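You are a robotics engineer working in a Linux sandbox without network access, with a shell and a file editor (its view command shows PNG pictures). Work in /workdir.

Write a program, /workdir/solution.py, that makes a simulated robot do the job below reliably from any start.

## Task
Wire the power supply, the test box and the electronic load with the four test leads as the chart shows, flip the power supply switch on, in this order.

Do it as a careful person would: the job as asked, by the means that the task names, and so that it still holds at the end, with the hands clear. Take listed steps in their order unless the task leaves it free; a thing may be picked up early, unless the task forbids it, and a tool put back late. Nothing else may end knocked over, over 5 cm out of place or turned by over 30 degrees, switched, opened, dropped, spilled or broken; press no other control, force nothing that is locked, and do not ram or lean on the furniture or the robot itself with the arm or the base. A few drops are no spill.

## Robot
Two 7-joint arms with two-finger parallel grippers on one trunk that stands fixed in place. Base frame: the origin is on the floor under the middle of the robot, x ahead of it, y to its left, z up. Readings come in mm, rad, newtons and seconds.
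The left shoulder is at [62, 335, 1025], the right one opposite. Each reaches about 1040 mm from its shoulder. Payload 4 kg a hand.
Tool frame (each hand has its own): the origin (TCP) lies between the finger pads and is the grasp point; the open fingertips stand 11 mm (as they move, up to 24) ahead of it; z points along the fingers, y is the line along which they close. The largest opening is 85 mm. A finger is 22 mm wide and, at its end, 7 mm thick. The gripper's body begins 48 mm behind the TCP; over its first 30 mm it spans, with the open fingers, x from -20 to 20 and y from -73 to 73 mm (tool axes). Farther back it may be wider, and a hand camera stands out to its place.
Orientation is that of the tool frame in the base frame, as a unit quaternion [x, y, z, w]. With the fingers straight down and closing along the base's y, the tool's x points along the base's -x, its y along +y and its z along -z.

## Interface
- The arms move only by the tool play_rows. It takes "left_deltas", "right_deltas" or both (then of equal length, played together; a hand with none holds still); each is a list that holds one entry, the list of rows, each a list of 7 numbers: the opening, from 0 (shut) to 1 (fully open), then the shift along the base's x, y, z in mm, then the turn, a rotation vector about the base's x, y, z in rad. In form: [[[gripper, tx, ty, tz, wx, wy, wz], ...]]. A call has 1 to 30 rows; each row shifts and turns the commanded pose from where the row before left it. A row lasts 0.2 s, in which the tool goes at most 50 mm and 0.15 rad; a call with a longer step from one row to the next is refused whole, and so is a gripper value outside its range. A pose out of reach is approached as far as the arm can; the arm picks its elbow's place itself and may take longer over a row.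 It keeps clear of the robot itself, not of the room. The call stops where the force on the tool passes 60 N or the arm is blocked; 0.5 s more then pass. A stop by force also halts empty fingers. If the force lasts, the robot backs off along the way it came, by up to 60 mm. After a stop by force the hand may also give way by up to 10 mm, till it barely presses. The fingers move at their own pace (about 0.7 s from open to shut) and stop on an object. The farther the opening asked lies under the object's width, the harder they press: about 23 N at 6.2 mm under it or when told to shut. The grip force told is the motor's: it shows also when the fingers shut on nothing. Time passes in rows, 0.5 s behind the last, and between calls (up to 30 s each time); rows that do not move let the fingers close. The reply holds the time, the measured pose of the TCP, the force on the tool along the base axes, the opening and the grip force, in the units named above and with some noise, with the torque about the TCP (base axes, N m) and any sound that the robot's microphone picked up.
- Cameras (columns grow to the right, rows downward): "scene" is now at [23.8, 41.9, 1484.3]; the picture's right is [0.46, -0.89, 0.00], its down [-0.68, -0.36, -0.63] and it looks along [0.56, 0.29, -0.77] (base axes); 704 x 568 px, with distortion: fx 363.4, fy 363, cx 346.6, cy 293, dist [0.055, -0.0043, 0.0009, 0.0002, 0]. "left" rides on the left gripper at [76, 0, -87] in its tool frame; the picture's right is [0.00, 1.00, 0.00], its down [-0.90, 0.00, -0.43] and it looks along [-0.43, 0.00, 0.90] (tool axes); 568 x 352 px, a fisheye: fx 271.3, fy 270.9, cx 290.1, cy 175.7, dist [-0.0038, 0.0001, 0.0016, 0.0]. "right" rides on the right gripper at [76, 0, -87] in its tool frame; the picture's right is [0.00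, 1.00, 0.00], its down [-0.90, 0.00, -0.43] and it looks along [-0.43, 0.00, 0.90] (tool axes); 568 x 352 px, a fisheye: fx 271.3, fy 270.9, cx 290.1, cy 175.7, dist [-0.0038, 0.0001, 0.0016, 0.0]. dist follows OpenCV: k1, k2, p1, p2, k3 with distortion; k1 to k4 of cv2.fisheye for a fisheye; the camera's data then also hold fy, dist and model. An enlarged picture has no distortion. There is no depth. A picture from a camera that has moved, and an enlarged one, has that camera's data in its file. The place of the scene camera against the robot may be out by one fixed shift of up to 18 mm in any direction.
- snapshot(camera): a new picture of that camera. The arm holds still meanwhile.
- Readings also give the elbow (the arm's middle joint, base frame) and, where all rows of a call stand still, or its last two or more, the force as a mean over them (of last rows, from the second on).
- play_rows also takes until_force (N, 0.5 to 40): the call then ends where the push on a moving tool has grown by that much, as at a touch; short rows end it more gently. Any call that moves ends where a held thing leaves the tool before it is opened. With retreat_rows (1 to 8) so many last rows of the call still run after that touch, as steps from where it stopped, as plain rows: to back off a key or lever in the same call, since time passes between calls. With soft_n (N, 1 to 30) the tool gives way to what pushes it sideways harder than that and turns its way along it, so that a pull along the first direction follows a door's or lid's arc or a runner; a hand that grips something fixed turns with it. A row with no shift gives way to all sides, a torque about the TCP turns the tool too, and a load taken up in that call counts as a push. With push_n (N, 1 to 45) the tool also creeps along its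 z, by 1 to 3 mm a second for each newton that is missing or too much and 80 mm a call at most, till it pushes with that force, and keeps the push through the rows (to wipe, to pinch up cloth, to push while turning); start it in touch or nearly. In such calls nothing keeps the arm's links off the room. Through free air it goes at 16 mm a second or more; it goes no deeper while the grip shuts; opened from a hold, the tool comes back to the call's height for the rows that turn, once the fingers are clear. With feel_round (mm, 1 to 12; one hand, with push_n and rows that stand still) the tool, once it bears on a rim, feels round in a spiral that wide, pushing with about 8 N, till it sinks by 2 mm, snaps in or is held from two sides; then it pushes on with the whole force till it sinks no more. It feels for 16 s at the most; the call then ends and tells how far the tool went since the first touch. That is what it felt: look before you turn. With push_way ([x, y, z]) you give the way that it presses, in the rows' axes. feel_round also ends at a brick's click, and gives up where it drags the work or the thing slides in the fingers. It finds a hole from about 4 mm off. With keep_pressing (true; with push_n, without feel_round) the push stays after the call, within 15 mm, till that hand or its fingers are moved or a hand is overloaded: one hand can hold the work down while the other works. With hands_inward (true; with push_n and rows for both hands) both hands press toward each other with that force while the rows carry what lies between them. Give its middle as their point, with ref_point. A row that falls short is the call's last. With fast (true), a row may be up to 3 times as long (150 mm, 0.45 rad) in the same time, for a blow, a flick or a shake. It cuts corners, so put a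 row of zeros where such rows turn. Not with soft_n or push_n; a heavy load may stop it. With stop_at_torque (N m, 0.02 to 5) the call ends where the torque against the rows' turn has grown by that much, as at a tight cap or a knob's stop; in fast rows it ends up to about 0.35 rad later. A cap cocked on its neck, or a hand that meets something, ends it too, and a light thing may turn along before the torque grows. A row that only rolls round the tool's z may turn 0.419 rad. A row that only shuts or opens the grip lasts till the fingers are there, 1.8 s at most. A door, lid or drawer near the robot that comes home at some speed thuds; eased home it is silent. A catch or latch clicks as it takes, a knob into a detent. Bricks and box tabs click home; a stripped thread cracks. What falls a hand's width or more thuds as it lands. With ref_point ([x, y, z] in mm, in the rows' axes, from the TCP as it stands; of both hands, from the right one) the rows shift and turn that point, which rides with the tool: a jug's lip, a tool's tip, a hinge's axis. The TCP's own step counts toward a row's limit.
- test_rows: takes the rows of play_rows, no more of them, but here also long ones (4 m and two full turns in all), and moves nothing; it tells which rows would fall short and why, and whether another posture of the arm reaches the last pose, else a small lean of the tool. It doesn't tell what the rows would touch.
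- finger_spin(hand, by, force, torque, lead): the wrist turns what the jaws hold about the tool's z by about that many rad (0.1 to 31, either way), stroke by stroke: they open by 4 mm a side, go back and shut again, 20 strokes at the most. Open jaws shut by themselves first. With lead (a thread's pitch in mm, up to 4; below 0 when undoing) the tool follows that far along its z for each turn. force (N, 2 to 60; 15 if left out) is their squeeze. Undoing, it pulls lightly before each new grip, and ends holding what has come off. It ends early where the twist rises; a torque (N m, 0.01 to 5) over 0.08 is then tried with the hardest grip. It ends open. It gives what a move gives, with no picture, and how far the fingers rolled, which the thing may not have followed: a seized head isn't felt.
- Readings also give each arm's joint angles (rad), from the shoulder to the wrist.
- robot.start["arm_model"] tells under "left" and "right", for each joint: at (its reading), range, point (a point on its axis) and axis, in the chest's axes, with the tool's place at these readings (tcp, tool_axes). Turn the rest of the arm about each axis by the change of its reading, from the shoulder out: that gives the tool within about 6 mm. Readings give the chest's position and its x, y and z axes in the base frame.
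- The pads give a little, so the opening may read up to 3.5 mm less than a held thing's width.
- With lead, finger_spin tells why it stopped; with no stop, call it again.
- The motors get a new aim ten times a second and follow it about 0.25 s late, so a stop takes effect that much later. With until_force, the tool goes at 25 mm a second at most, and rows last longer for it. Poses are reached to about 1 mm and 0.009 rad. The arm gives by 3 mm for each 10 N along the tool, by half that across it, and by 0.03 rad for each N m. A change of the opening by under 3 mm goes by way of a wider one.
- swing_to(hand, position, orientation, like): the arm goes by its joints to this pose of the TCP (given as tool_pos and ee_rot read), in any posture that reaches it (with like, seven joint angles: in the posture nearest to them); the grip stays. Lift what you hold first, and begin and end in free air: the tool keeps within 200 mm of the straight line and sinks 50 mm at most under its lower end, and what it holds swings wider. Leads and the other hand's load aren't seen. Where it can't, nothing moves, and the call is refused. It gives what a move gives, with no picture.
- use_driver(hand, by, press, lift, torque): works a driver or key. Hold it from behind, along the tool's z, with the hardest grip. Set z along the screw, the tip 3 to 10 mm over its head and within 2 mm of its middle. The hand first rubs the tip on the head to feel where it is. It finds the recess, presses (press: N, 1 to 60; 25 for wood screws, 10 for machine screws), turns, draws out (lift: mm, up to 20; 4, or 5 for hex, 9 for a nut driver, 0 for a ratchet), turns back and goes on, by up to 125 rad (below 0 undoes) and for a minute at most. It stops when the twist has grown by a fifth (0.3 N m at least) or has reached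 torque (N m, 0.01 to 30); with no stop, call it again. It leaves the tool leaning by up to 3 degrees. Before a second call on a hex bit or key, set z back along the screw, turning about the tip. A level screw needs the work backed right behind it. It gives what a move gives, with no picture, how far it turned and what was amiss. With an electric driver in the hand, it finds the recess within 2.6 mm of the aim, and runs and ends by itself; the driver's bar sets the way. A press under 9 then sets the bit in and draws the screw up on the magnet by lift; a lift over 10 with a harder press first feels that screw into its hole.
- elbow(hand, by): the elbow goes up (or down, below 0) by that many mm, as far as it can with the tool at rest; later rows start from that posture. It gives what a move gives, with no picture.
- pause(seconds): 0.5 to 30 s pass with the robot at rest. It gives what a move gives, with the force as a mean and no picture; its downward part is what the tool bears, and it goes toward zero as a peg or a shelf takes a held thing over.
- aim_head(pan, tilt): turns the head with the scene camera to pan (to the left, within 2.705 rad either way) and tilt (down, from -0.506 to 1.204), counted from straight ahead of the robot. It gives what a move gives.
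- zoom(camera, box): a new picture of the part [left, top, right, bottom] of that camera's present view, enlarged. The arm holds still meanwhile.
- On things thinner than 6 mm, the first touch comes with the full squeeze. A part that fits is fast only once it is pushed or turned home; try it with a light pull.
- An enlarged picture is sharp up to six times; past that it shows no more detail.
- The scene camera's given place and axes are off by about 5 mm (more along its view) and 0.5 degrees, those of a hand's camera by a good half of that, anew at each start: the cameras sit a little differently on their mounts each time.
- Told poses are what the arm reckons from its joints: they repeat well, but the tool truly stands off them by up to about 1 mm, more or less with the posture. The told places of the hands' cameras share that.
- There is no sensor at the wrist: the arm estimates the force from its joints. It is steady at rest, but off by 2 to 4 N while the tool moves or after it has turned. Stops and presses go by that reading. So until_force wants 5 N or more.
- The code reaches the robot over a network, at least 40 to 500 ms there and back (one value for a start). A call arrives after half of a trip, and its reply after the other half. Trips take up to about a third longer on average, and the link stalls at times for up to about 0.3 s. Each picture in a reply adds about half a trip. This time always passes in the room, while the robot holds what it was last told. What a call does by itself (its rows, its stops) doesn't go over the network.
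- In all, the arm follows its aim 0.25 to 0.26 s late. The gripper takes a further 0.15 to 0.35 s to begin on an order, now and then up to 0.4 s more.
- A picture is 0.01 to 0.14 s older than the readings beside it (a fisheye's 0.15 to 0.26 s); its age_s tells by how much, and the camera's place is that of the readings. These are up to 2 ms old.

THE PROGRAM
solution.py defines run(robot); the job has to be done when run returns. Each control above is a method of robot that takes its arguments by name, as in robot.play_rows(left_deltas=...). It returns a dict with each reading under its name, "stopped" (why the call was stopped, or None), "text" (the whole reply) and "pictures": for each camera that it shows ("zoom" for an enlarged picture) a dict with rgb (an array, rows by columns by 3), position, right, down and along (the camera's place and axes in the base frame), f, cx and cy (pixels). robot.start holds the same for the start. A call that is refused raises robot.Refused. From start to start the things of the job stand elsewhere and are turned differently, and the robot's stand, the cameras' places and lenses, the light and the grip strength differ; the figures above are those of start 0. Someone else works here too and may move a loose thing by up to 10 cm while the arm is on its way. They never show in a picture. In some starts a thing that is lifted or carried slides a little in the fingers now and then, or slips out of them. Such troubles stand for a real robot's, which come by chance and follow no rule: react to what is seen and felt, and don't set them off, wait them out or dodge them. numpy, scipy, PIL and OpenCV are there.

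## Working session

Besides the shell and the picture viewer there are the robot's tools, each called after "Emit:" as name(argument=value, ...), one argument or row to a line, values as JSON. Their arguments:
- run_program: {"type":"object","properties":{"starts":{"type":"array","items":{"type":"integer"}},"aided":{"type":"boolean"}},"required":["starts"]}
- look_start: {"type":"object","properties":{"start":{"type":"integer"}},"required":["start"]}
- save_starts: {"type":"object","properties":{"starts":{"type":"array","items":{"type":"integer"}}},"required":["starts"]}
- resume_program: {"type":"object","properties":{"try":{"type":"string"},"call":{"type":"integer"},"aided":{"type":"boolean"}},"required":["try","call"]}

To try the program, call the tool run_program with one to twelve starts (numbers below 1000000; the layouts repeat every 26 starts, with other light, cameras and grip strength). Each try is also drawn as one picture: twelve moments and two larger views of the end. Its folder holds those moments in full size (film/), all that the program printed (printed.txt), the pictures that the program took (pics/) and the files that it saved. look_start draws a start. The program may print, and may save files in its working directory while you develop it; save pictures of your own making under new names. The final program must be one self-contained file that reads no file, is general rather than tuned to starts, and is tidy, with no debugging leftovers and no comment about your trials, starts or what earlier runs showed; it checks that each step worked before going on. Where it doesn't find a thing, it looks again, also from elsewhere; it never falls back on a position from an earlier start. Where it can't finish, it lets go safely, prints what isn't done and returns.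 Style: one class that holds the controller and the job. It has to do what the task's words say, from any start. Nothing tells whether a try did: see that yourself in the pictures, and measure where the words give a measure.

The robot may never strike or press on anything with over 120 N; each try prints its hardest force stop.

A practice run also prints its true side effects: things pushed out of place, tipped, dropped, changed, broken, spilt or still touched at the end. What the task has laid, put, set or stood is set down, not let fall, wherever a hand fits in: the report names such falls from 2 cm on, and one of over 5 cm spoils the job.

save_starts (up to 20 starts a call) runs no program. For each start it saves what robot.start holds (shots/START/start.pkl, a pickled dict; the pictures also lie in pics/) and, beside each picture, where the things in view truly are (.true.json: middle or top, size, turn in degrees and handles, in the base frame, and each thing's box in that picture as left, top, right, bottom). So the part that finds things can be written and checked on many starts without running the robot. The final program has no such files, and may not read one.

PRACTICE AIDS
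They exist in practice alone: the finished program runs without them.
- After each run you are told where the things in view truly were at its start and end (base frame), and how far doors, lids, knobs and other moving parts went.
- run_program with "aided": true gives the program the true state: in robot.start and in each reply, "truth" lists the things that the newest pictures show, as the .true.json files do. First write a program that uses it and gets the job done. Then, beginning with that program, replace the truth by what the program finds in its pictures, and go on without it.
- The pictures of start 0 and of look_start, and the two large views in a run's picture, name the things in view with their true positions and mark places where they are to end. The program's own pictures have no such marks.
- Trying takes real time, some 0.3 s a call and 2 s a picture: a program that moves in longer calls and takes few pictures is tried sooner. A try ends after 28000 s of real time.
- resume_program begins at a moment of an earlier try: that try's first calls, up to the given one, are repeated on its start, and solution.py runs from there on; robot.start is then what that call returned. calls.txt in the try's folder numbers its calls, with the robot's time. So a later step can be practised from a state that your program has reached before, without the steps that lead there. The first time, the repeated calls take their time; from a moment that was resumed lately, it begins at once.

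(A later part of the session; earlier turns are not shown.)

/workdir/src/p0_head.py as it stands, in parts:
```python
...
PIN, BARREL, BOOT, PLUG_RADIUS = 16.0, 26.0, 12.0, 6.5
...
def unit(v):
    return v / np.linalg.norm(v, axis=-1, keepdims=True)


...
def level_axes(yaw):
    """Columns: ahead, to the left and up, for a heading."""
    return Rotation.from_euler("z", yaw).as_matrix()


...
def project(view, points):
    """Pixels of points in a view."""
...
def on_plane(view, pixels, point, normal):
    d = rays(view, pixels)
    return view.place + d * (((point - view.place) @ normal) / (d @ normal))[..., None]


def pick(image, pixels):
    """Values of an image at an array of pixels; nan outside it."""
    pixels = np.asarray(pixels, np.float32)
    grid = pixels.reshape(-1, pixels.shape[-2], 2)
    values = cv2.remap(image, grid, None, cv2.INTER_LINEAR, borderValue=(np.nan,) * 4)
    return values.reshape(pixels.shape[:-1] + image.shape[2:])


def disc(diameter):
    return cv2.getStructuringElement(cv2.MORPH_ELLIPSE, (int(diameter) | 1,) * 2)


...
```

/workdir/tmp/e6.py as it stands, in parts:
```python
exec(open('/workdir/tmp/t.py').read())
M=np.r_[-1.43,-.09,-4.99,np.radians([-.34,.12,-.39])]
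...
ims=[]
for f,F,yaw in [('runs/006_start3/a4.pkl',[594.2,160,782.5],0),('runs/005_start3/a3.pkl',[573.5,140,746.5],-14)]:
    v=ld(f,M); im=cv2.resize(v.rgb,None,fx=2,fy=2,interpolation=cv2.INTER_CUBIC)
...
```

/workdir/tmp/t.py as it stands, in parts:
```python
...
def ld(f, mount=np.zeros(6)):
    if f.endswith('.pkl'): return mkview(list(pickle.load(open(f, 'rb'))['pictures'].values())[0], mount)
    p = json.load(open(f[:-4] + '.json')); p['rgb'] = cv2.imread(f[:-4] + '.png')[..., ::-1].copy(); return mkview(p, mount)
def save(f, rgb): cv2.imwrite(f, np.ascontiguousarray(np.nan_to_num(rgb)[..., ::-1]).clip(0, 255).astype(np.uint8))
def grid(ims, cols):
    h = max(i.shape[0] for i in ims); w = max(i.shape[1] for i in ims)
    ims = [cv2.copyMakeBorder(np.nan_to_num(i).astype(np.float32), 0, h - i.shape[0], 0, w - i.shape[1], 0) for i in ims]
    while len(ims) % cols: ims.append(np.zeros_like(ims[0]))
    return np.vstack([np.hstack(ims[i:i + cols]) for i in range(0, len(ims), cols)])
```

View /workdir/tmp/a.png

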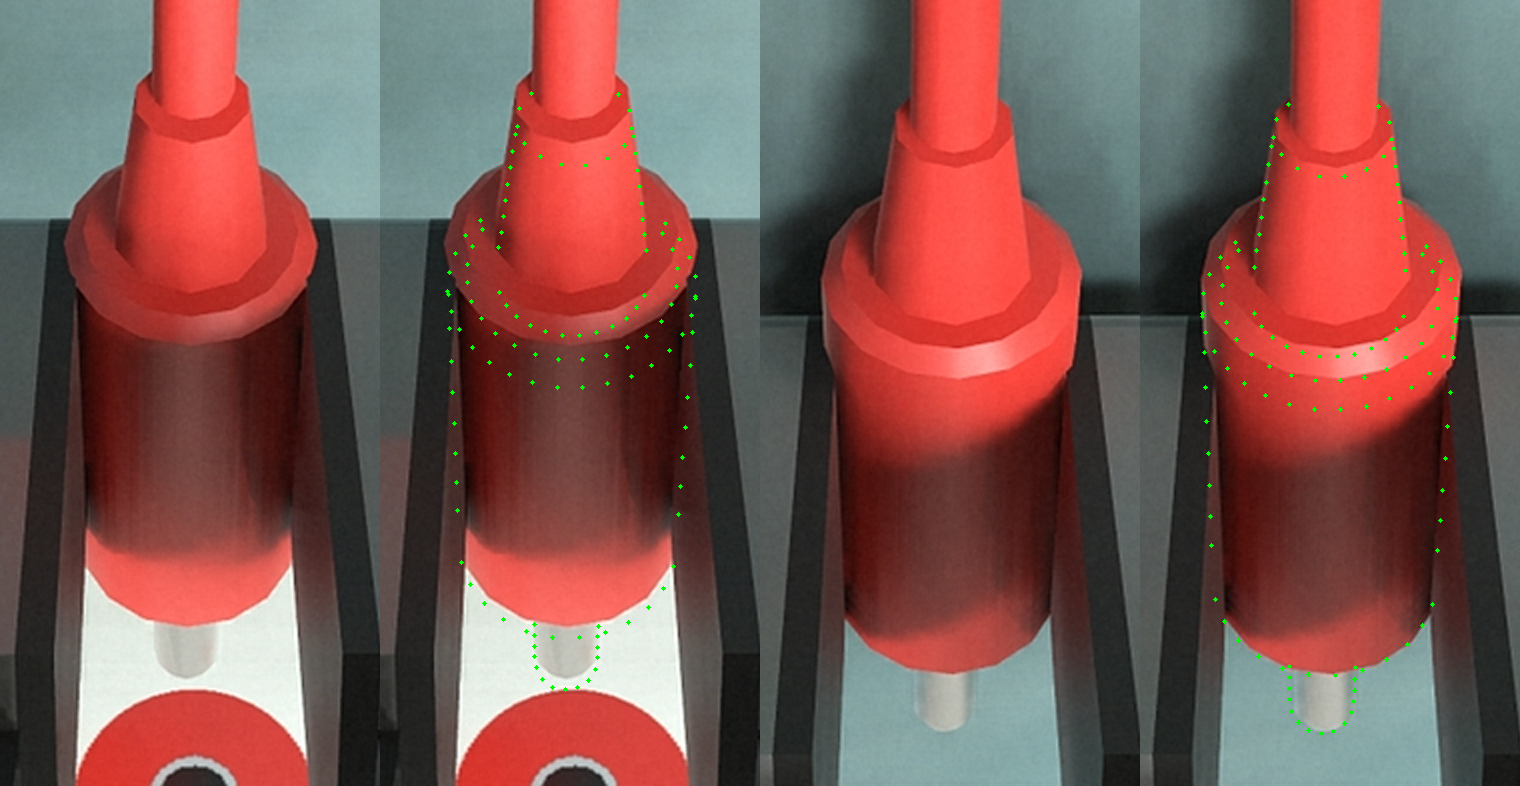

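```bash
cd /workdir; cat > tmp/e7.py <<'E'
exec(open('/workdir/tmp/t.py').read())
ML=np.r_[-1.43,-.09,-4.99,np.radians([-.34,.12,-.39])]
def contours(view, F, d, s, hand):
    PIN,BAR,BOOT,ch,cr,r1,r2,rp=s; R=6.43
    u=view.place-F; D=np.linalg.norm(u-d*(u@d)); u=unit(u-d*(u@d)); w=np.cross(d,u)
    def arc(t,r,a0,a1,n=12):
        a=np.radians(np.linspace(a0,a1,n))[:,None]; return F+d*t+r*(np.cos(a)*u+np.sin(a)*w)
    def line(t0,r0,t1,r1,sg,n=8):
        k=np.linspace(0,1,n)[:,None]; r=r0+(r1-r0)*k; return F+d*(t0+(t1-t0)*k)+r*(sg*w+u*r/D)
    out=[arc(0,R,-65,65),arc(-BAR+ch,R,-70,70),arc(-BAR,R-cr,-70,70),arc(-BAR,r1,-70,70),arc(-BAR-BOOT,r2,-70,70)]
    if hand: out+=[arc(-BAR+ch,R,95,125,6),arc(-BAR+ch,R,-95,-125,6)]
    for sg in (1,-1):
        out+=[line(-BAR-2,r1+(r2-r1)*2/BOOT,-BAR-BOOT+1,r2+(r1-r2)/BOOT,sg),line(PIN-4,rp,PIN-rp,rp,sg,4)]
        if not hand: out+=[line(-3,R,-BAR+3,R,sg,20)]
    c=F+d*(PIN-rp); v=unit(c-view.place); e=np.cross(w,v); e*=np.sign(e@d); a=np.radians(np.linspace(-50,50,9))[:,None]
    out.append(c+rp*(np.cos(a)*e+np.sin(a)*w))
    return out
def pn(view,cs):
    P=[project(view,c) for c in cs]; T=[unit(np.gradient(p,axis=0)) for p in P]
    P=np.vstack(P); T=np.vstack(T); return P,np.c_[-T[:,1],T[:,0]]
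def dirn(y,p): return np.array([np.cos(y)*np.cos(p),np.sin(y)*np.cos(p),np.sin(p)])
def edges(view,P,N,k):
    s=np.arange(-k-1,k+1.01,.5); im=cv2.GaussianBlur(view.rgb,(0,0),.8)
    v=pick(im,P[:,None]+N[:,None]*s[:,None]); g=np.nan_to_num(np.linalg.norm(v[:,4:]-v[:,:-4],axis=-1)); s=s[2:-2]
    i=(g*np.exp(-.5*(s/k)**2)).argmax(1); return P+N*s[i][:,None], g.max(1)>6
items=[('runs/006_start3/a4.pkl',ML,[592.5,160,782.5],0,1),('runs/005_start3/a3.pkl',ML,[573,140,746.5],-14,1),
 ('runs/004_start3/l3z.pkl',ML,[539,243.5,746.5],-24,0),('runs/004_start3/l3z.pkl',ML,[559,302.5,746.5],-24,0),('runs/004_start3/l2z.pkl',ML,[539,243.5,746.5],-24,0),
 ('runs/004_start3/r3z.pkl',np.r_[0,0,7,0,0,0],[551,-160.5,746.5],-3,0),('runs/004_start3/r2z.pkl',np.r_[0,0,7,0,0,0],[551,-160.5,746.5],-3,0)]
V=[ld(i[0],i[1]) for i in items]; X=[np.r_[i[2],np.radians(i[3]),0] for i in items]; S=np.array([16,28,10,1,1,4,2.8,2.])
def cs(j,x,S): return contours(V[j],x[:3],dirn(x[3],x[4]),S,items[j][4])
for j in range(len(V)):
    im=cv2.GaussianBlur(V[j].rgb,(0,0),1.5); best=(-1,)
    P,N=pn(V[j],cs(j,X[j],S)); sh=np.stack(np.meshgrid(np.arange(-40,41),np.arange(-40,41)),-1).reshape(-1,1,2)
    g=np.nan_to_num(np.linalg.norm(pick(im,P+sh+N)-pick(im,P+sh-N),axis=-1)); b=sh[np.sqrt(g).sum(1).argmax(),0]
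    X[j][:3]=on_plane(V[j],project(V[j],X[j][:3])+b,X[j][:3],V[j].axes[:,2])
for k in (5,4,3,3,2,2):
    E=[]
    for j in range(len(V)):
        P,N=pn(V[j],cs(j,X[j],S)); Q,ok=edges(V[j],P,N,k); E.append((Q,N,ok))
    def f(z):
        return np.concatenate([(((pn(V[j],cs(j,z[8+5*j:13+5*j],z[:8]))[0]-E[j][0])*E[j][1]).sum(1)*E[j][2]) for j in range(len(V))]+[z[12::5]*np.array([20,400,400,400,400,400,400])])
    r=least_squares(f,np.r_[S,np.concatenate(X)],loss='soft_l1',f_scale=.5,x_scale='jac'); S=r.x[:8]; X=list(r.x[8:].reshape(-1,5))
    print(S,S[:3].sum(),np.median(abs(r.fun)))
print(np.array(X)*[1,1,1,57.3,57.3])
ims=[]
for j,v in enumerate(V):
    im=cv2.resize(v.rgb,None,fx=2,fy=2,interpolation=cv2.INTER_CUBIC); P,N=pn(v,cs(j,X[j],S))
    for p in P: cv2.circle(im,tuple(np.round(p*2+.5).astype(int).tolist()),1,(0,255,0),-1)
    a=(P.min(0)*2-20).astype(int); b=(P.max(0)*2+20).astype(int); ims.append(im[a[1]:b[1],a[0]:b[0]])
save('tmp/a.png',grid(ims,7))
E
python3 tmp/e7.py
```

```text
[15.99 28.39 10.04  1.04  0.96  4.    2.79  1.6 ] 54.41571125291185 0.3807994006736103
[16.08 28.44 10.05  1.08  0.95  3.99  2.8   1.51] 54.56335219758697 0.38759751882398924
[16.11 28.44 10.02  1.12  0.94  4.    2.79  1.49] 54.56411992317303 0.40281996264175174
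[16.11 28.45 10.04  1.1   0.95  3.98  2.8   1.48] 54.596812524723894 0.45171815864902215
[16.12 28.46 10.    1.14  0.93  4.    2.79  1.48] 54.57878229818556 0.1774967210808425
[16.13 28.46 10.02  1.13  0.93  4.    2.79  1.48] 54.602824337844034 0.11175594554061326
[[ 593.57  159.97  782.2     0.15    0.37]
 [ 573.09  140.17  746.75  -13.96    0.14]
 [ 540.91  242.96  743.94  -23.43    0.01]
 [ 559.21  302.93  745.77  -22.92   -0.03]
 [ 539.61  243.24  744.46  -23.47    0.23]
 [ 552.85 -157.71  748.91   -3.08   -0.04]
 [ 551.3  -156.55  749.68   -3.09   -0.21]]
```

View /workdir/tmp/a.png

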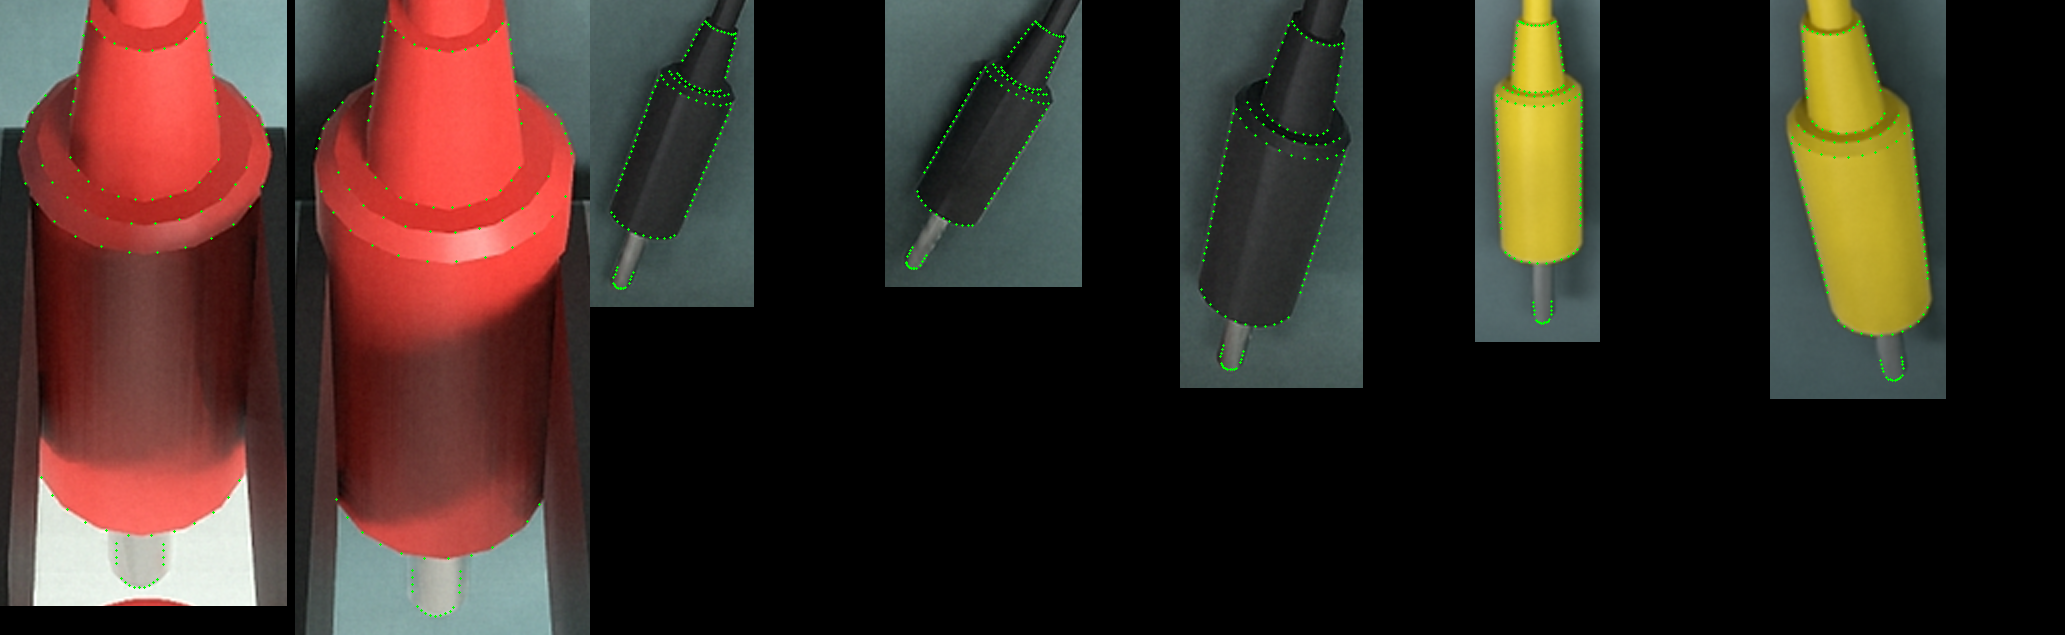

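```bash
cd /workdir/src; sed -i 's/^PIN, BARREL, BOOT, PLUG_RADIUS = .*/PIN, BARREL, BOOT, PLUG_RADIUS = 16.0, 28.0, 10.0, 6.4/' p0_head.py
cat > p1_plug.py <<'E'

def ground_map(view, centre, yaw, half, step):
    """A view redrawn as seen from straight above, at the height of centre; rows run ahead, columns to the left."""
    ahead, left = np.meshgrid(*(np.arange(-h, h + step / 2, step) for h in half), indexing="ij")
    points = centre + np.stack([ahead, left, 0 * ahead], -1) @ level_axes(yaw).T
    return points, project(view, points)


def colour_masks(image, usable):
    """How much each place of a ground map looks like each lead, from 0 to 1, judged against the mat."""
    mat = np.median(image[usable], 0)
    red, green, blue = np.moveaxis(np.log((np.nan_to_num(image) + 6) / (mat + 6)), -1, 0)
    shade = np.where(usable, green, 0.0).astype(np.float32)
    shade -= cv2.morphologyEx(cv2.GaussianBlur(shade, (0, 0), 1.5), cv2.MORPH_CLOSE, disc(25))

    def ramp(value, low, high):
        return np.clip((value - low) / (high - low), 0, 1)

    masks = {"red": ramp(red - green, 0.65, 1.0), "blue": ramp(blue - green, 0.25, 0.5),
             "yellow": ramp(green - blue, 0.3, 0.7)}
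    coloured = np.maximum.reduce(list(masks.values()))
    masks["black"] = np.minimum(ramp(red - green - 0.4 * shade, 0.2, 0.4), ramp(-shade, 0.1, 0.3)) * (1 - coloured)
    return {colour: (mask * usable).astype(np.float32) for colour, mask in masks.items()}


def patch(back, front, inner, outer):
    """Points (along, across) that fill a strip on both sides of a plug's axis."""
    along, across = np.meshgrid(np.linspace(back, front, 10), np.linspace(inner, outer, 4))
    return np.c_[np.tile(along.ravel(), 2), np.r_[across.ravel(), -across.ravel()]]


def find_plugs(masks, colour):
    """Plugs of a colour on a ground map of 1 mm a pixel, as (score, row, column, turn), the best first."""
    own = masks[colour]
    hidden = np.maximum.reduce([m for c, m in masks.items() if c != colour])
    soft = cv2.GaussianBlur(np.dstack([own, hidden]), (0, 0), 0.8)
    parts = [(patch(-BARREL + 1, -1, 0.7, 5.3), 0.8), (patch(-BARREL - BOOT - 8, -BARREL - 2, 0.2, 1.4), 0.2),
             (patch(-BARREL - 3, 2, 7.7, 10), -0.4), (patch(2.5, 9, 0.5, 5), -0.3),
             (patch(-BARREL - BOOT, -BARREL - 3, 5, 7), -0.2)]
    shape = np.vstack([p for p, _ in parts]) + [BARREL / 2, 0]
    weights = np.concatenate([np.full(len(p), w / len(p)) for p, w in parts])

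    def rate(poses):
        cos, sin = np.cos(poses[:, 2:]), np.sin(poses[:, 2:])
        rows = poses[:, :1] + shape[:, 0] * cos - shape[:, 1] * sin
        columns = poses[:, 1:2] + shape[:, 0] * sin + shape[:, 1] * cos
        seen = np.nan_to_num(pick(soft, np.stack([columns, rows], -1)))
        return seen[..., 0] @ weights + 0.6 * seen[..., 1] @ np.maximum(weights, 0)

    thick = cv2.GaussianBlur(own, (0, 0), 5)
    found = []
    for _ in range(14):
        row, column = np.unravel_index(thick.argmax(), thick.shape)
        if thick[row, column] < 0.42:
            break
        cv2.circle(thick, (int(column), int(row)), 14, 0, -1)
        poses = np.array(list(itertools.product(row + np.arange(-9, 10, 3), column + np.arange(-9, 10, 3),
                                                np.arange(-np.pi, np.pi, np.pi / 18))))
        best = poses[rate(poses).argmax()]
        for size in (1.5, 0.7, 0.3):
            poses = best + np.array(list(itertools.product(range(-2, 3), repeat=3))) * size * [1, 1, 0.04]
            scores = rate(poses)
            best = poses[scores.argmax()]
        found.append((scores.max(), *best))
    plugs = []
    for score, row, column, turn in sorted(found, reverse=True):
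        if score > 0.62 and all(np.hypot(row - r, column - c) > 12.5 for _, r, c, _ in plugs):
            plugs.append((score, row, column, turn))
    return [(s, r + BARREL / 2 * np.cos(t), c + BARREL / 2 * np.sin(t), t) for s, r, c, t in plugs]


def plug_edges(view, front, way):
    """Pixels, normals and curve numbers of the edges that a camera behind and above a held plug sees."""
    toward = view.place - front
    toward = unit(toward - way * (toward @ way))
    side = np.cross(way, toward)

    def arc(at, radius, start, end, count):
        a = np.radians(np.linspace(start, end, count))[:, None]
        return front + way * at + radius * (np.cos(a) * toward + np.sin(a) * side)

    tip = front + way * (PIN - 1.5)
    beyond = unit(np.cross(side, view.place - tip))
    beyond *= np.sign(beyond @ way)
    a, k = np.radians(np.linspace(-45, 45, 12))[:, None], np.linspace(0.2, 0.9, 8)[:, None]
    curves = [tip + 1.55 * (np.cos(a) * beyond + np.sin(a) * side), arc(0, PLUG_RADIUS, 22, 62, 10),
              arc(0, PLUG_RADIUS, -22, -62, 10), arc(1 - BARREL, PLUG_RADIUS, -65, 65, 12),
              arc(-BARREL, PLUG_RADIUS - 0.95, -65, 65, 12), arc(-BARREL, 3.95, -65, 65, 12),
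              arc(-BARREL - BOOT, 2.76, -65, 65, 10)]
    for sign in (1, -1):
        curves += [arc(1 - BARREL, PLUG_RADIUS, 92 * sign, 128 * sign, 8),
                   front - way * (BARREL + BOOT * k) + sign * side * (3.95 - 1.19 * k)]
    pixels = [project(view, c) for c in curves]
    tangents = unit(np.vstack([np.gradient(p, axis=0) for p in pixels]))
    number = np.concatenate([np.full(len(c), i) for i, c in enumerate(curves)])
    return np.vstack(pixels), np.c_[-tangents[:, 1], tangents[:, 0]], number


def fit_held_plug(view, front, axes):
    """Where a plug truly is that should be at front and point along the first of axes: (front, way, quality)."""
    image = np.log(cv2.GaussianBlur(view.rgb, (0, 0), 1.2) + 25)
    grip = front - axes[:, 0] * 18

    def pose(x):
        way = axes @ Rotation.from_euler("zy", [x[3], -x[4]]).apply([1.0, 0, 0])
        return grip + axes @ x[:3] + way * 18, way

    def strength(pixels, normals):
        step = np.linalg.norm(pick(image, pixels + 1.5 * normals) - pick(image, pixels - 1.5 * normals), axis=-1)
        return np.nan_to_num(step / (step + 0.12))

    def slide(x, shifts):
        pixels, normals, _ = plug_edges(view, *pose(x))
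        scores = strength(pixels + shifts[:, None], normals).mean(1)
        at = grip + axes @ x[:3]
        moved = on_plane(view, project(view, at) + shifts[scores.argmax()], at, view.axes[:, 2])
        return scores.max(), np.r_[(moved - grip) @ axes, x[3:]]

    def settle(x):
        for reach in (5, 3, 2):
            pixels, normals, _ = plug_edges(view, *pose(x))
            offsets = np.arange(-reach, reach + 0.1, 0.25)
            found = strength(pixels + offsets[:, None, None] * normals, normals)
            best = (found * np.exp(-0.15 * (offsets[:, None] / reach) ** 2)).argmax(0)
            targets, weights = pixels + offsets[best][:, None] * normals, found.max(0)
            x = least_squares(lambda x: np.r_[((plug_edges(view, *pose(x))[0] - targets) * normals).sum(1) * weights,
                                              x / [10, 10, 10, 0.05, 1]],
                              x, loss="soft_l1", f_scale=0.4, x_scale=[1, 1, 1, 0.03, 0.03], max_nfev=8).x
        pixels, normals, _ = plug_edges(view, *pose(x))
        return strength(pixels, normals).mean(), x

    def shifts(wide, high):
        return np.array(list(itertools.product(np.arange(-wide, wide + 1, 2.0), np.arange(-high, high + 1, 2.0))))

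    scale = view.focal[0] / np.linalg.norm(grip - view.place)
    centred = slide(np.zeros(5), shifts(2.5 * scale, 5 * scale))[1] * [0, 1, 0, 0, 0]
    sight = unit(grip - view.place) @ axes
    starts = [slide(centred + np.r_[sight * depth, 0, pitch], shifts(2, 9 * scale))
              for depth in (-8, -4, 0, 4, 8) for pitch in np.radians(np.arange(-21, 28, 3))]
    quality, x = max((settle(x) for _, x in sorted(starts, key=lambda s: -s[0])[:4]), key=lambda s: s[0])
    return (*pose(x), quality)

E
cd ..; cat > tmp/e8.py <<'E'
exec(open('/workdir/tmp/t.py').read())
ML=np.r_[-1.43,-.09,-4.99,np.radians([-.34,.12,-.39])]
import glob
for f,F,yaw in [('runs/006_start3/a4.pkl',[592.5,160,782.5],0),('runs/005_start3/a3.pkl',[573,140,746.5],-14),('runs/005_start3/a4.pkl',[573,140,782.5],-14),('runs/006_start3/a5.pkl',[611,160,782.5],0),('runs/007_start3/a7.pkl',[607,160,782.5],0),('runs/008_start3/a7.pkl',[609,160,779],0)]:
    v=ld(f,ML); t=time.time(); fr,w,q=fit_held_plug(v,np.array(F,float),level_axes(np.radians(yaw)))
    print(f,fr-11*w,np.degrees([np.arctan2(w[1],w[0]),np.arcsin(w[2])]),round(q,2),round(time.time()-t,2))
ims=[]
for f,c in [('runs/004_start3/l3.pkl',[500,260,746.5]),('runs/004_start3/r3.pkl',[500,-100,746.5]),('shots/3/pics/000_right.png',[500,-100,746.5]),('shots/22/pics/000_right.png',[500,-100,746.5]),('shots/20/pics/000_left.png',[500,160,746.5]),('shots/9/pics/000_left.png',[500,160,746.5])]:
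    v=ld(f); t=time.time(); P,px=ground_map(v,np.array(c,float),0,(130,200),1); im=pick(v.rgb,px); us=np.isfinite(im[...,0])&(px[...,1]<215)
    m=colour_masks(im,us); o=im.copy()
    for col in m:
        for s,r,cc,tn in find_plugs(m,col):
            print(f,col,round(s,2),P[0,0]+[r,cc,0]-11*level_axes(tn)[:,0],round(np.degrees(tn)-90))
            cv2.line(o,(int(cc),int(r)),(int(cc-28*np.sin(tn)),int(r-28*np.cos(tn))),(255,255,255)); cv2.circle(o,(int(cc),int(r)),2,(0,255,0))
    print(time.time()-t)
    ims+=[o,255*np.dstack([np.maximum.reduce([m['red'],m['yellow'],m['black']]),np.maximum(m['yellow'],m['black']),np.maximum(m['blue'],m['black'])])]
save('tmp/a.png',grid(ims,4))
E
python3 tmp/e8.py
```

```text
runs/006_start3/a4.pkl [581.79 159.95 782.5 ] [0.19 0.5 ] 0.76 0.41
runs/005_start3/a3.pkl [561.61 143.07 747.16] [-13.78   0.3 ] 0.74 0.41
runs/005_start3/a4.pkl [561.49 143.03 782.97] [-13.8    0.34] 0.74 0.38
runs/006_start3/a5.pkl [598.88 160.2  781.88] [0.19 0.62] 0.77 0.41
runs/007_start3/a7.pkl [592.33 160.11 782.91] [0.23 1.46] 0.78 0.38
runs/008_start3/a7.pkl [597.19 160.31 778.86] [ 0.48 -4.66] 0.73 0.4
runs/004_start3/l3.pkl red 0.88 [551.57 150.11 746.5 ] -107
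runs/004_start3/l3.pkl black 0.86 [546.37 306.04 746.5 ] -113
runs/004_start3/l3.pkl black 0.82 [529.22 248.55 746.5 ] -115
0.34289002418518066
runs/004_start3/r3.pkl blue 0.72 [551.58  -9.54 746.5 ] -97
runs/004_start3/r3.pkl blue 0.67 [555.48  50.64 746.5 ] -107
runs/004_start3/r3.pkl yellow 0.93 [551.1 -92.5 746.5] -92
runs/004_start3/r3.pkl yellow 0.87 [ 545.99 -158.58  746.5 ] -93
runs/004_start3/r3.pkl black 0.74 [403.74  66.72 746.5 ] -261
0.45011353492736816
shots/3/pics/000_right.png blue 0.88 [546.36 -16.27 746.5 ] -99
shots/3/pics/000_right.png blue 0.87 [552.76  47.24 746.5 ] -99
shots/3/pics/000_right.png yellow 0.93 [ 540.2  -158.14  746.5 ] -93
shots/3/pics/000_right.png yellow 0.92 [549.6  -95.03 746.5 ] -93
0.22513103485107422
shots/22/pics/000_right.png red 0.9 [613.28 -22.06 746.5 ] -83
shots/22/pics/000_right.png red 0.9 [614.68  39.53 746.5 ] -84
shots/22/pics/000_right.png blue 0.85 [506.32 -84.87 746.5 ] -119
shots/22/pics/000_right.png blue 0.8 [533.42 -30.07 746.5 ] -119
shots/22/pics/000_right.png yellow 0.88 [ 570.63 -144.55  746.5 ] -77
shots/22/pics/000_right.png yellow 0.87 [ 576.04 -206.1   746.5 ] -78
shots/22/pics/000_right.png black 0.62 [597.98  37.14 746.5 ] -83
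0.4652886390686035
shots/20/pics/000_left.png red 0.9 [610.02  76.53 746.5 ] -115
shots/20/pics/000_left.png black 0.67 [619.7  242.23 746.5 ] -93
shots/20/pics/000_left.png black 0.66 [619.8  181.95 746.5 ] -91
0.30182862281799316
shots/9/pics/000_left.png red 0.92 [561.49   6.08 746.5 ] -127
shots/9/pics/000_left.png red 0.92 [604.68  49.51 746.5 ] -124
shots/9/pics/000_left.png blue 0.65 [572.28 -35.22 746.5 ] -83
shots/9/pics/000_left.png black 0.74 [596.68 136.18 746.5 ] -83
shots/9/pics/000_left.png black 0.69 [585.56 194.67 746.5 ] -81
0.3806571960449219
```

View /workdir/tmp/a.png

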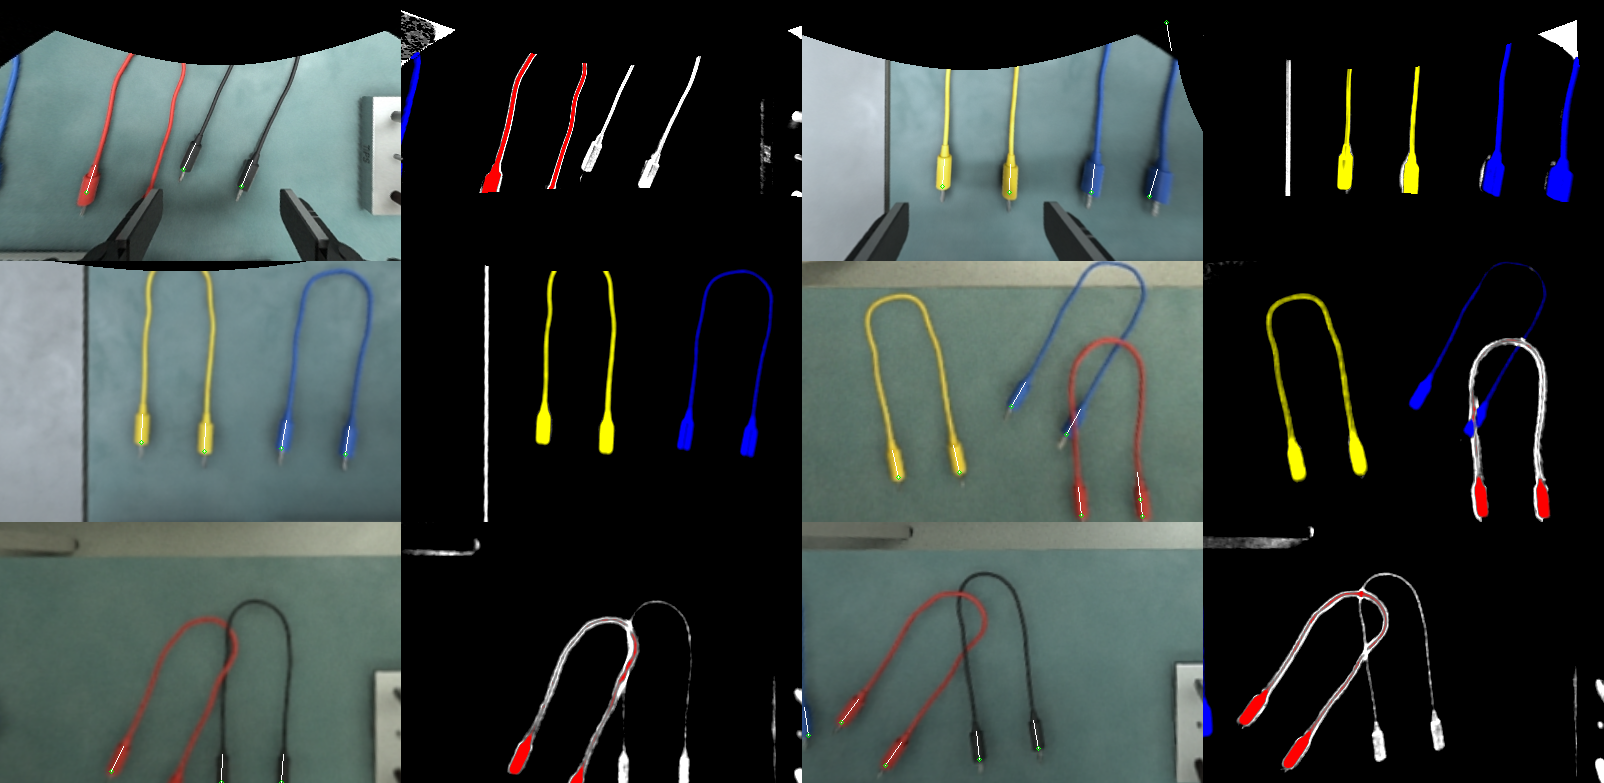

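```bash
cd /workdir && cat src/p0_head.py
```

```text
"""Wire the power supply, the test box and the electronic load as the chart shows, then switch the supply on.

Lengths are in mm and angles in rad, in the robot's base frame. A plug's pose is the middle of its barrel's
front face and the way its pin points. A panel's pose is its leftmost socket and the heading into the panel.
"""
import itertools
from types import SimpleNamespace

import cv2
import numpy as np
from scipy.optimize import least_squares
from scipy.spatial.transform import Rotation

UP = np.array([0.0, 0.0, 1.0])
SIDE = {"left": 1, "right": -1}

# The ten sockets from left to right, as on the chart: instrument, place along its panel, red or not, label.
SOCKETS = [("supply", 0, True, "+"), ("supply", 40, False, "-"),
           ("box", 0, True, "IN+"), ("box", 34, False, "IN-"), ("box", 68, True, "A+"),
           ("box", 102, False, "A-"), ("box", 136, True, "B+"), ("box", 170, False, "B-"),
           ("load", 0, False, "-"), ("load", 40, True, "+")]
HOUSINGS = {"supply": (-54, 82, 104), "box": (-23, 193, 122), "load": (-42, 94, 104)}  # from, to, height
SOCKET_HEIGHT, SOCKET_RADIUS = 42.0, 8.5
UNDER_KNOB = 1           # the socket next to the supply's knob
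ROCKER = -34.0           # the rocker's pivot along the supply's panel
PIN, BARREL, BOOT, PLUG_RADIUS = 16.0, 28.0, 10.0, 6.4

CAMERA_PLACE = np.array([76.0, 0.0, -87.0])
CAMERA_SLANT = 0.445     # between the hand camera's view and the fingers
TILT = np.radians(20)    # the fingers slant forward so that the hand stays off the panels


class Failed(Exception):
    """A step did not work."""


def unit(v):
    return v / np.linalg.norm(v, axis=-1, keepdims=True)


def wrap(angle):
    return (angle + np.pi) % (2 * np.pi) - np.pi


def level_axes(yaw):
    """Columns: ahead, to the left and up, for a heading."""
    return Rotation.from_euler("z", yaw).as_matrix()


def tool_axes(yaw, tilt, lean=0.0):
    """Fingers down and slanted toward the heading, the camera behind them, the wrist leaned to the left."""
    return Rotation.from_euler("ZXY", [yaw, -lean, -tilt]).as_matrix() @ np.diag([-1.0, 1.0, -1.0])


def panel_point(panel, along, out=0.0, up=0.0):
    """The point so far to the right of a panel's first socket, in front of it and above it."""
    return panel.origin + level_axes(panel.yaw) @ np.array([-out, -along, up])


def project(view, points):
    """Pixels of points in a view."""
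    q = (np.asarray(points, float) - view.place) @ view.axes
    if view.model == "fisheye":
        radius = np.linalg.norm(q[..., :2], axis=-1, keepdims=True) + 1e-9
        t = np.arctan2(radius, q[..., 2:])
        flat = q[..., :2] / radius * t * (1 + sum(k * t ** (2 * i + 2) for i, k in enumerate(view.dist)))
    else:
        flat = q[..., :2] / np.maximum(q[..., 2:], 1e-3)
    return flat * view.focal + view.centre


def rays(view, pixels):
    """Unit directions through pixels of a view."""
    flat = (np.asarray(pixels, float) - view.centre) / view.focal
    if view.model == "fisheye":
        flat = cv2.fisheye.undistortPoints(flat.reshape(-1, 1, 2), np.eye(3), view.dist).reshape(flat.shape)
    return unit(np.concatenate([flat, np.ones_like(flat[..., :1])], -1) @ view.axes.T)


def on_plane(view, pixels, point, normal):
    d = rays(view, pixels)
    return view.place + d * (((point - view.place) @ normal) / (d @ normal))[..., None]


def pick(image, pixels):
    """Values of an image at an array of pixels; nan outside it."""
    pixels = np.asarray(pixels, np.float32)
    grid = pixels.reshape(-1, pixels.shape[-2], 2)
    values = cv2.remap(image, grid, None, cv2.INTER_LINEAR, borderValue=(np.nan,) * 4)
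    return values.reshape(pixels.shape[:-1] + image.shape[2:])


def disc(diameter):
    return cv2.getStructuringElement(cv2.MORPH_ELLIPSE, (int(diameter) | 1,) * 2)


def find_dots(view, size):
    """Round red or black marks on a light ground, about size pixels across; also the view's ink (1 = ground)."""
    image = cv2.GaussianBlur(view.rgb, (0, 0), 0.6)
    ground = cv2.morphologyEx(image, cv2.MORPH_CLOSE, np.ones((int(1.7 * size) | 1,) * 2, np.uint8))
    ink = (image + 1) / (ground + 1)
    dots = []
    for level in (0.55, 0.45, 0.65):
        mask = (ink.min(2) < level).astype(np.uint8)
        _, labels, stats, _ = cv2.connectedComponentsWithStats(1 - mask, connectivity=4)
        mask[stats[labels, cv2.CC_STAT_AREA] < 0.2 * size ** 2] = 1
        mask = cv2.morphologyEx(mask, cv2.MORPH_OPEN, disc(0.3 * size))
        for outline in cv2.findContours(mask, cv2.RETR_LIST, cv2.CHAIN_APPROX_NONE)[0]:
            if len(outline) < 14:
                continue
            centre, (short, long), turn = cv2.fitEllipse(outline)
            fill = cv2.contourArea(outline) / (np.pi * short * long / 4 + 1e-6)
            if not (0.4 * size < long < 1.6 * size and short > 0.35 * long and fill > 0.9):
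                continue
            if any(np.linalg.norm(d.pixel - centre) < long / 2 for d in dots):
                continue
            a = np.linspace(0, 2 * np.pi, 16, endpoint=False)
            rim = np.c_[(short + 1) * np.cos(a), (long + 1) * np.sin(a)] / 2 @ level_axes(np.radians(turn))[:2, :2].T
            inner, face, outer = (np.median(pick(ink, centre + k * rim), 0) for k in (0.08, 0.65, 1.4))
            if face[1] < 0.55 and outer.min() > 0.7:
                dots.append(SimpleNamespace(pixel=np.array(centre), size=long, red=face[0] > 1.8 * face[1] + 0.05,
                                            hollow=inner[0] < 0.75 * face[0]))
    return dots, ink


def find_rows(view, dots):
    """All runs of six evenly spaced dots on a line that go red, black, red, black, red, black."""
    if len(dots) < 6:
        return []
    q = rays(view, [d.pixel for d in dots]) @ view.axes
    flat = q[:, :2] / q[:, 2:] * view.focal
    red = np.array([d.red for d in dots])
    rows = []
    for first, second in itertools.product(np.flatnonzero(red), np.flatnonzero(~red)):
        row = [first, second]
        if not 1.1 < np.linalg.norm(dots[first].pixel - dots[second].pixel) / dots[first].size < 3.2:
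            continue
        while len(row) < 6:
            step = flat[row[-1]] - flat[row[-2]]
            off = (flat - flat[row[-1]] - step) @ np.array([step, [-step[1], step[0]]]).T / (step @ step)
            miss = np.hypot(off[:, 0] / 0.3, off[:, 1] / 0.1) + (red == red[row[-1]])
            if miss.min() >= 1:
                break
            row.append(miss.argmin())
        if len(row) == 6:
            rows.append([dots[i] for i in row])
    return rows


def find_panels(view, size):
    """The poses of those instruments whose sockets a view shows; the test box has to be among them."""
    dots, _ = find_dots(view, size)
    rows = [r for r in find_rows(view, dots) if sum(d.hollow for d in r[::2]) >= 2]
    if len(rows) != 1:
        return {}
    pixels = np.array([d.pixel for d in rows[0]])
    places = [s[1] for s in SOCKETS if s[0] == "box"]
    ends = on_plane(view, pixels[[0, -1]], view.place - UP, UP) - view.place
    ends *= places[-1] / np.linalg.norm(ends[1] - ends[0])

    def pose(x):
        return SimpleNamespace(origin=x[:3], yaw=x[3])

    fit = least_squares(lambda x: (project(view, [panel_point(pose(x), a) for a in places]) - pixels).ravel(),
                        [*(view.place + ends[0]), np.arctan2(*(ends[1] - ends[0])[1::-1]) + np.pi / 2])
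    if np.abs(fit.fun).max() > 0.15 * size:
        return {}
    panels = {"box": pose(fit.x)}
    spots = on_plane(view, [d.pixel for d in dots], fit.x[:3], UP)
    for i, j in itertools.permutations(range(len(dots)), 2):
        step = spots[j] - spots[i]
        yaw = np.arctan2(step[1], step[0]) + np.pi / 2
        deep, left, _ = (spots[i] - fit.x[:3]) @ level_axes(fit.x[3])
        if abs(np.linalg.norm(step) - 40) > 4 or abs(wrap(yaw - fit.x[3])) > 0.5 or abs(deep) > 100:
            continue
        if 70 < left < 300 and dots[i].red and dots[i].hollow and not dots[j].red:
            panels["supply"] = pose([spots[i][0], spots[i][1], spots[i][2], yaw] * np.ones(4))
        if 200 < -left < 430 and dots[j].red and dots[j].hollow and not dots[i].red:
            panels["load"] = pose([spots[i][0], spots[i][1], spots[i][2], yaw] * np.ones(4))
    return panels


def read_chart(view, size):
    """The wiring that the chart in a view shows, as colour -> its two sockets; None if it is not readable."""
    dots, ink = find_dots(view, size)
    inks = {"red": (0.9, 0.2, 0.2), "yellow": (0.95, 0.8, 0.2), "blue": (0.2, 0.4, 0.9), "black": (0.2, 0.2, 0.2),
            None: (0.95, 0.95, 0.95)}
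    for row in find_rows(view, dots):
        step = (row[-1].pixel - row[0].pixel) / 5
        frame = np.array([step, [-step[1], step[0]]])
        spots = [(d.pixel - row[0].pixel) @ frame.T / (step @ step) for d in dots]
        line = sorted((i for i, s in enumerate(spots) if abs(s[1]) < 0.2 and -5 < s[0] < 10), key=lambda i: spots[i][0])
        if [dots[i].red for i in line] != [s[2] for s in SOCKETS]:
            continue
        wiring = {}
        for socket, i in enumerate(line):
            paths = np.linspace(0.5, 1.3, 15)[:, None] * np.c_[np.linspace(-0.4, 0.4, 33), np.ones(33)][:, None]
            seen = np.nan_to_num(np.median(pick(ink, dots[i].pixel + paths @ frame), 1), nan=1.0)
            darkest = seen[seen.min(1).argmin()]
            colour = min(inks, key=lambda c: np.linalg.norm(darkest - inks[c]))
            if colour:
                wiring.setdefault(colour, []).append(socket)
        if len(wiring) == 4 and all(len(ends) == 2 for ends in wiring.values()):
            return wiring
    return None


def socket_pixel(view, panel, along):
    """The exact pixel of a socket's middle, from the rim of its disc; None if the rim isn't where expected."""
    a = np.linspace(0, 2 * np.pi, 48, endpoint=False)
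    spokes, radii = np.c_[np.cos(a), np.sin(a)], np.arange(5.0, 11.6, 0.1)
    across = np.array([-level_axes(panel.yaw)[:, 1], UP])
    middle = panel_point(panel, along)
    for _ in range(3):
        green = pick(view.rgb, project(view, middle + (spokes[:, None] * radii[:, None]) @ across))[..., 1]
        dark, light = green[:, :12].mean(1), np.max(green[:, 30:], 1)
        rise = green > ((dark + light) / 2)[:, None]
        good = (light > 1.6 * dark) & ~rise[:, 0]
        if good.sum() < 24:
            return None
        rim = spokes[good] * radii[rise[good].argmax(1)][:, None]
        fit = least_squares(lambda x: np.linalg.norm(rim - x[:2], axis=1) - x[2], [0, 0, SOCKET_RADIUS],
                            loss="cauchy", f_scale=0.2)
        middle = middle + fit.x[:2] @ across
    return project(view, middle) if (np.abs(fit.fun) < 0.4).sum() >= 30 and abs(fit.x[2] - SOCKET_RADIUS) < 1 else None
```

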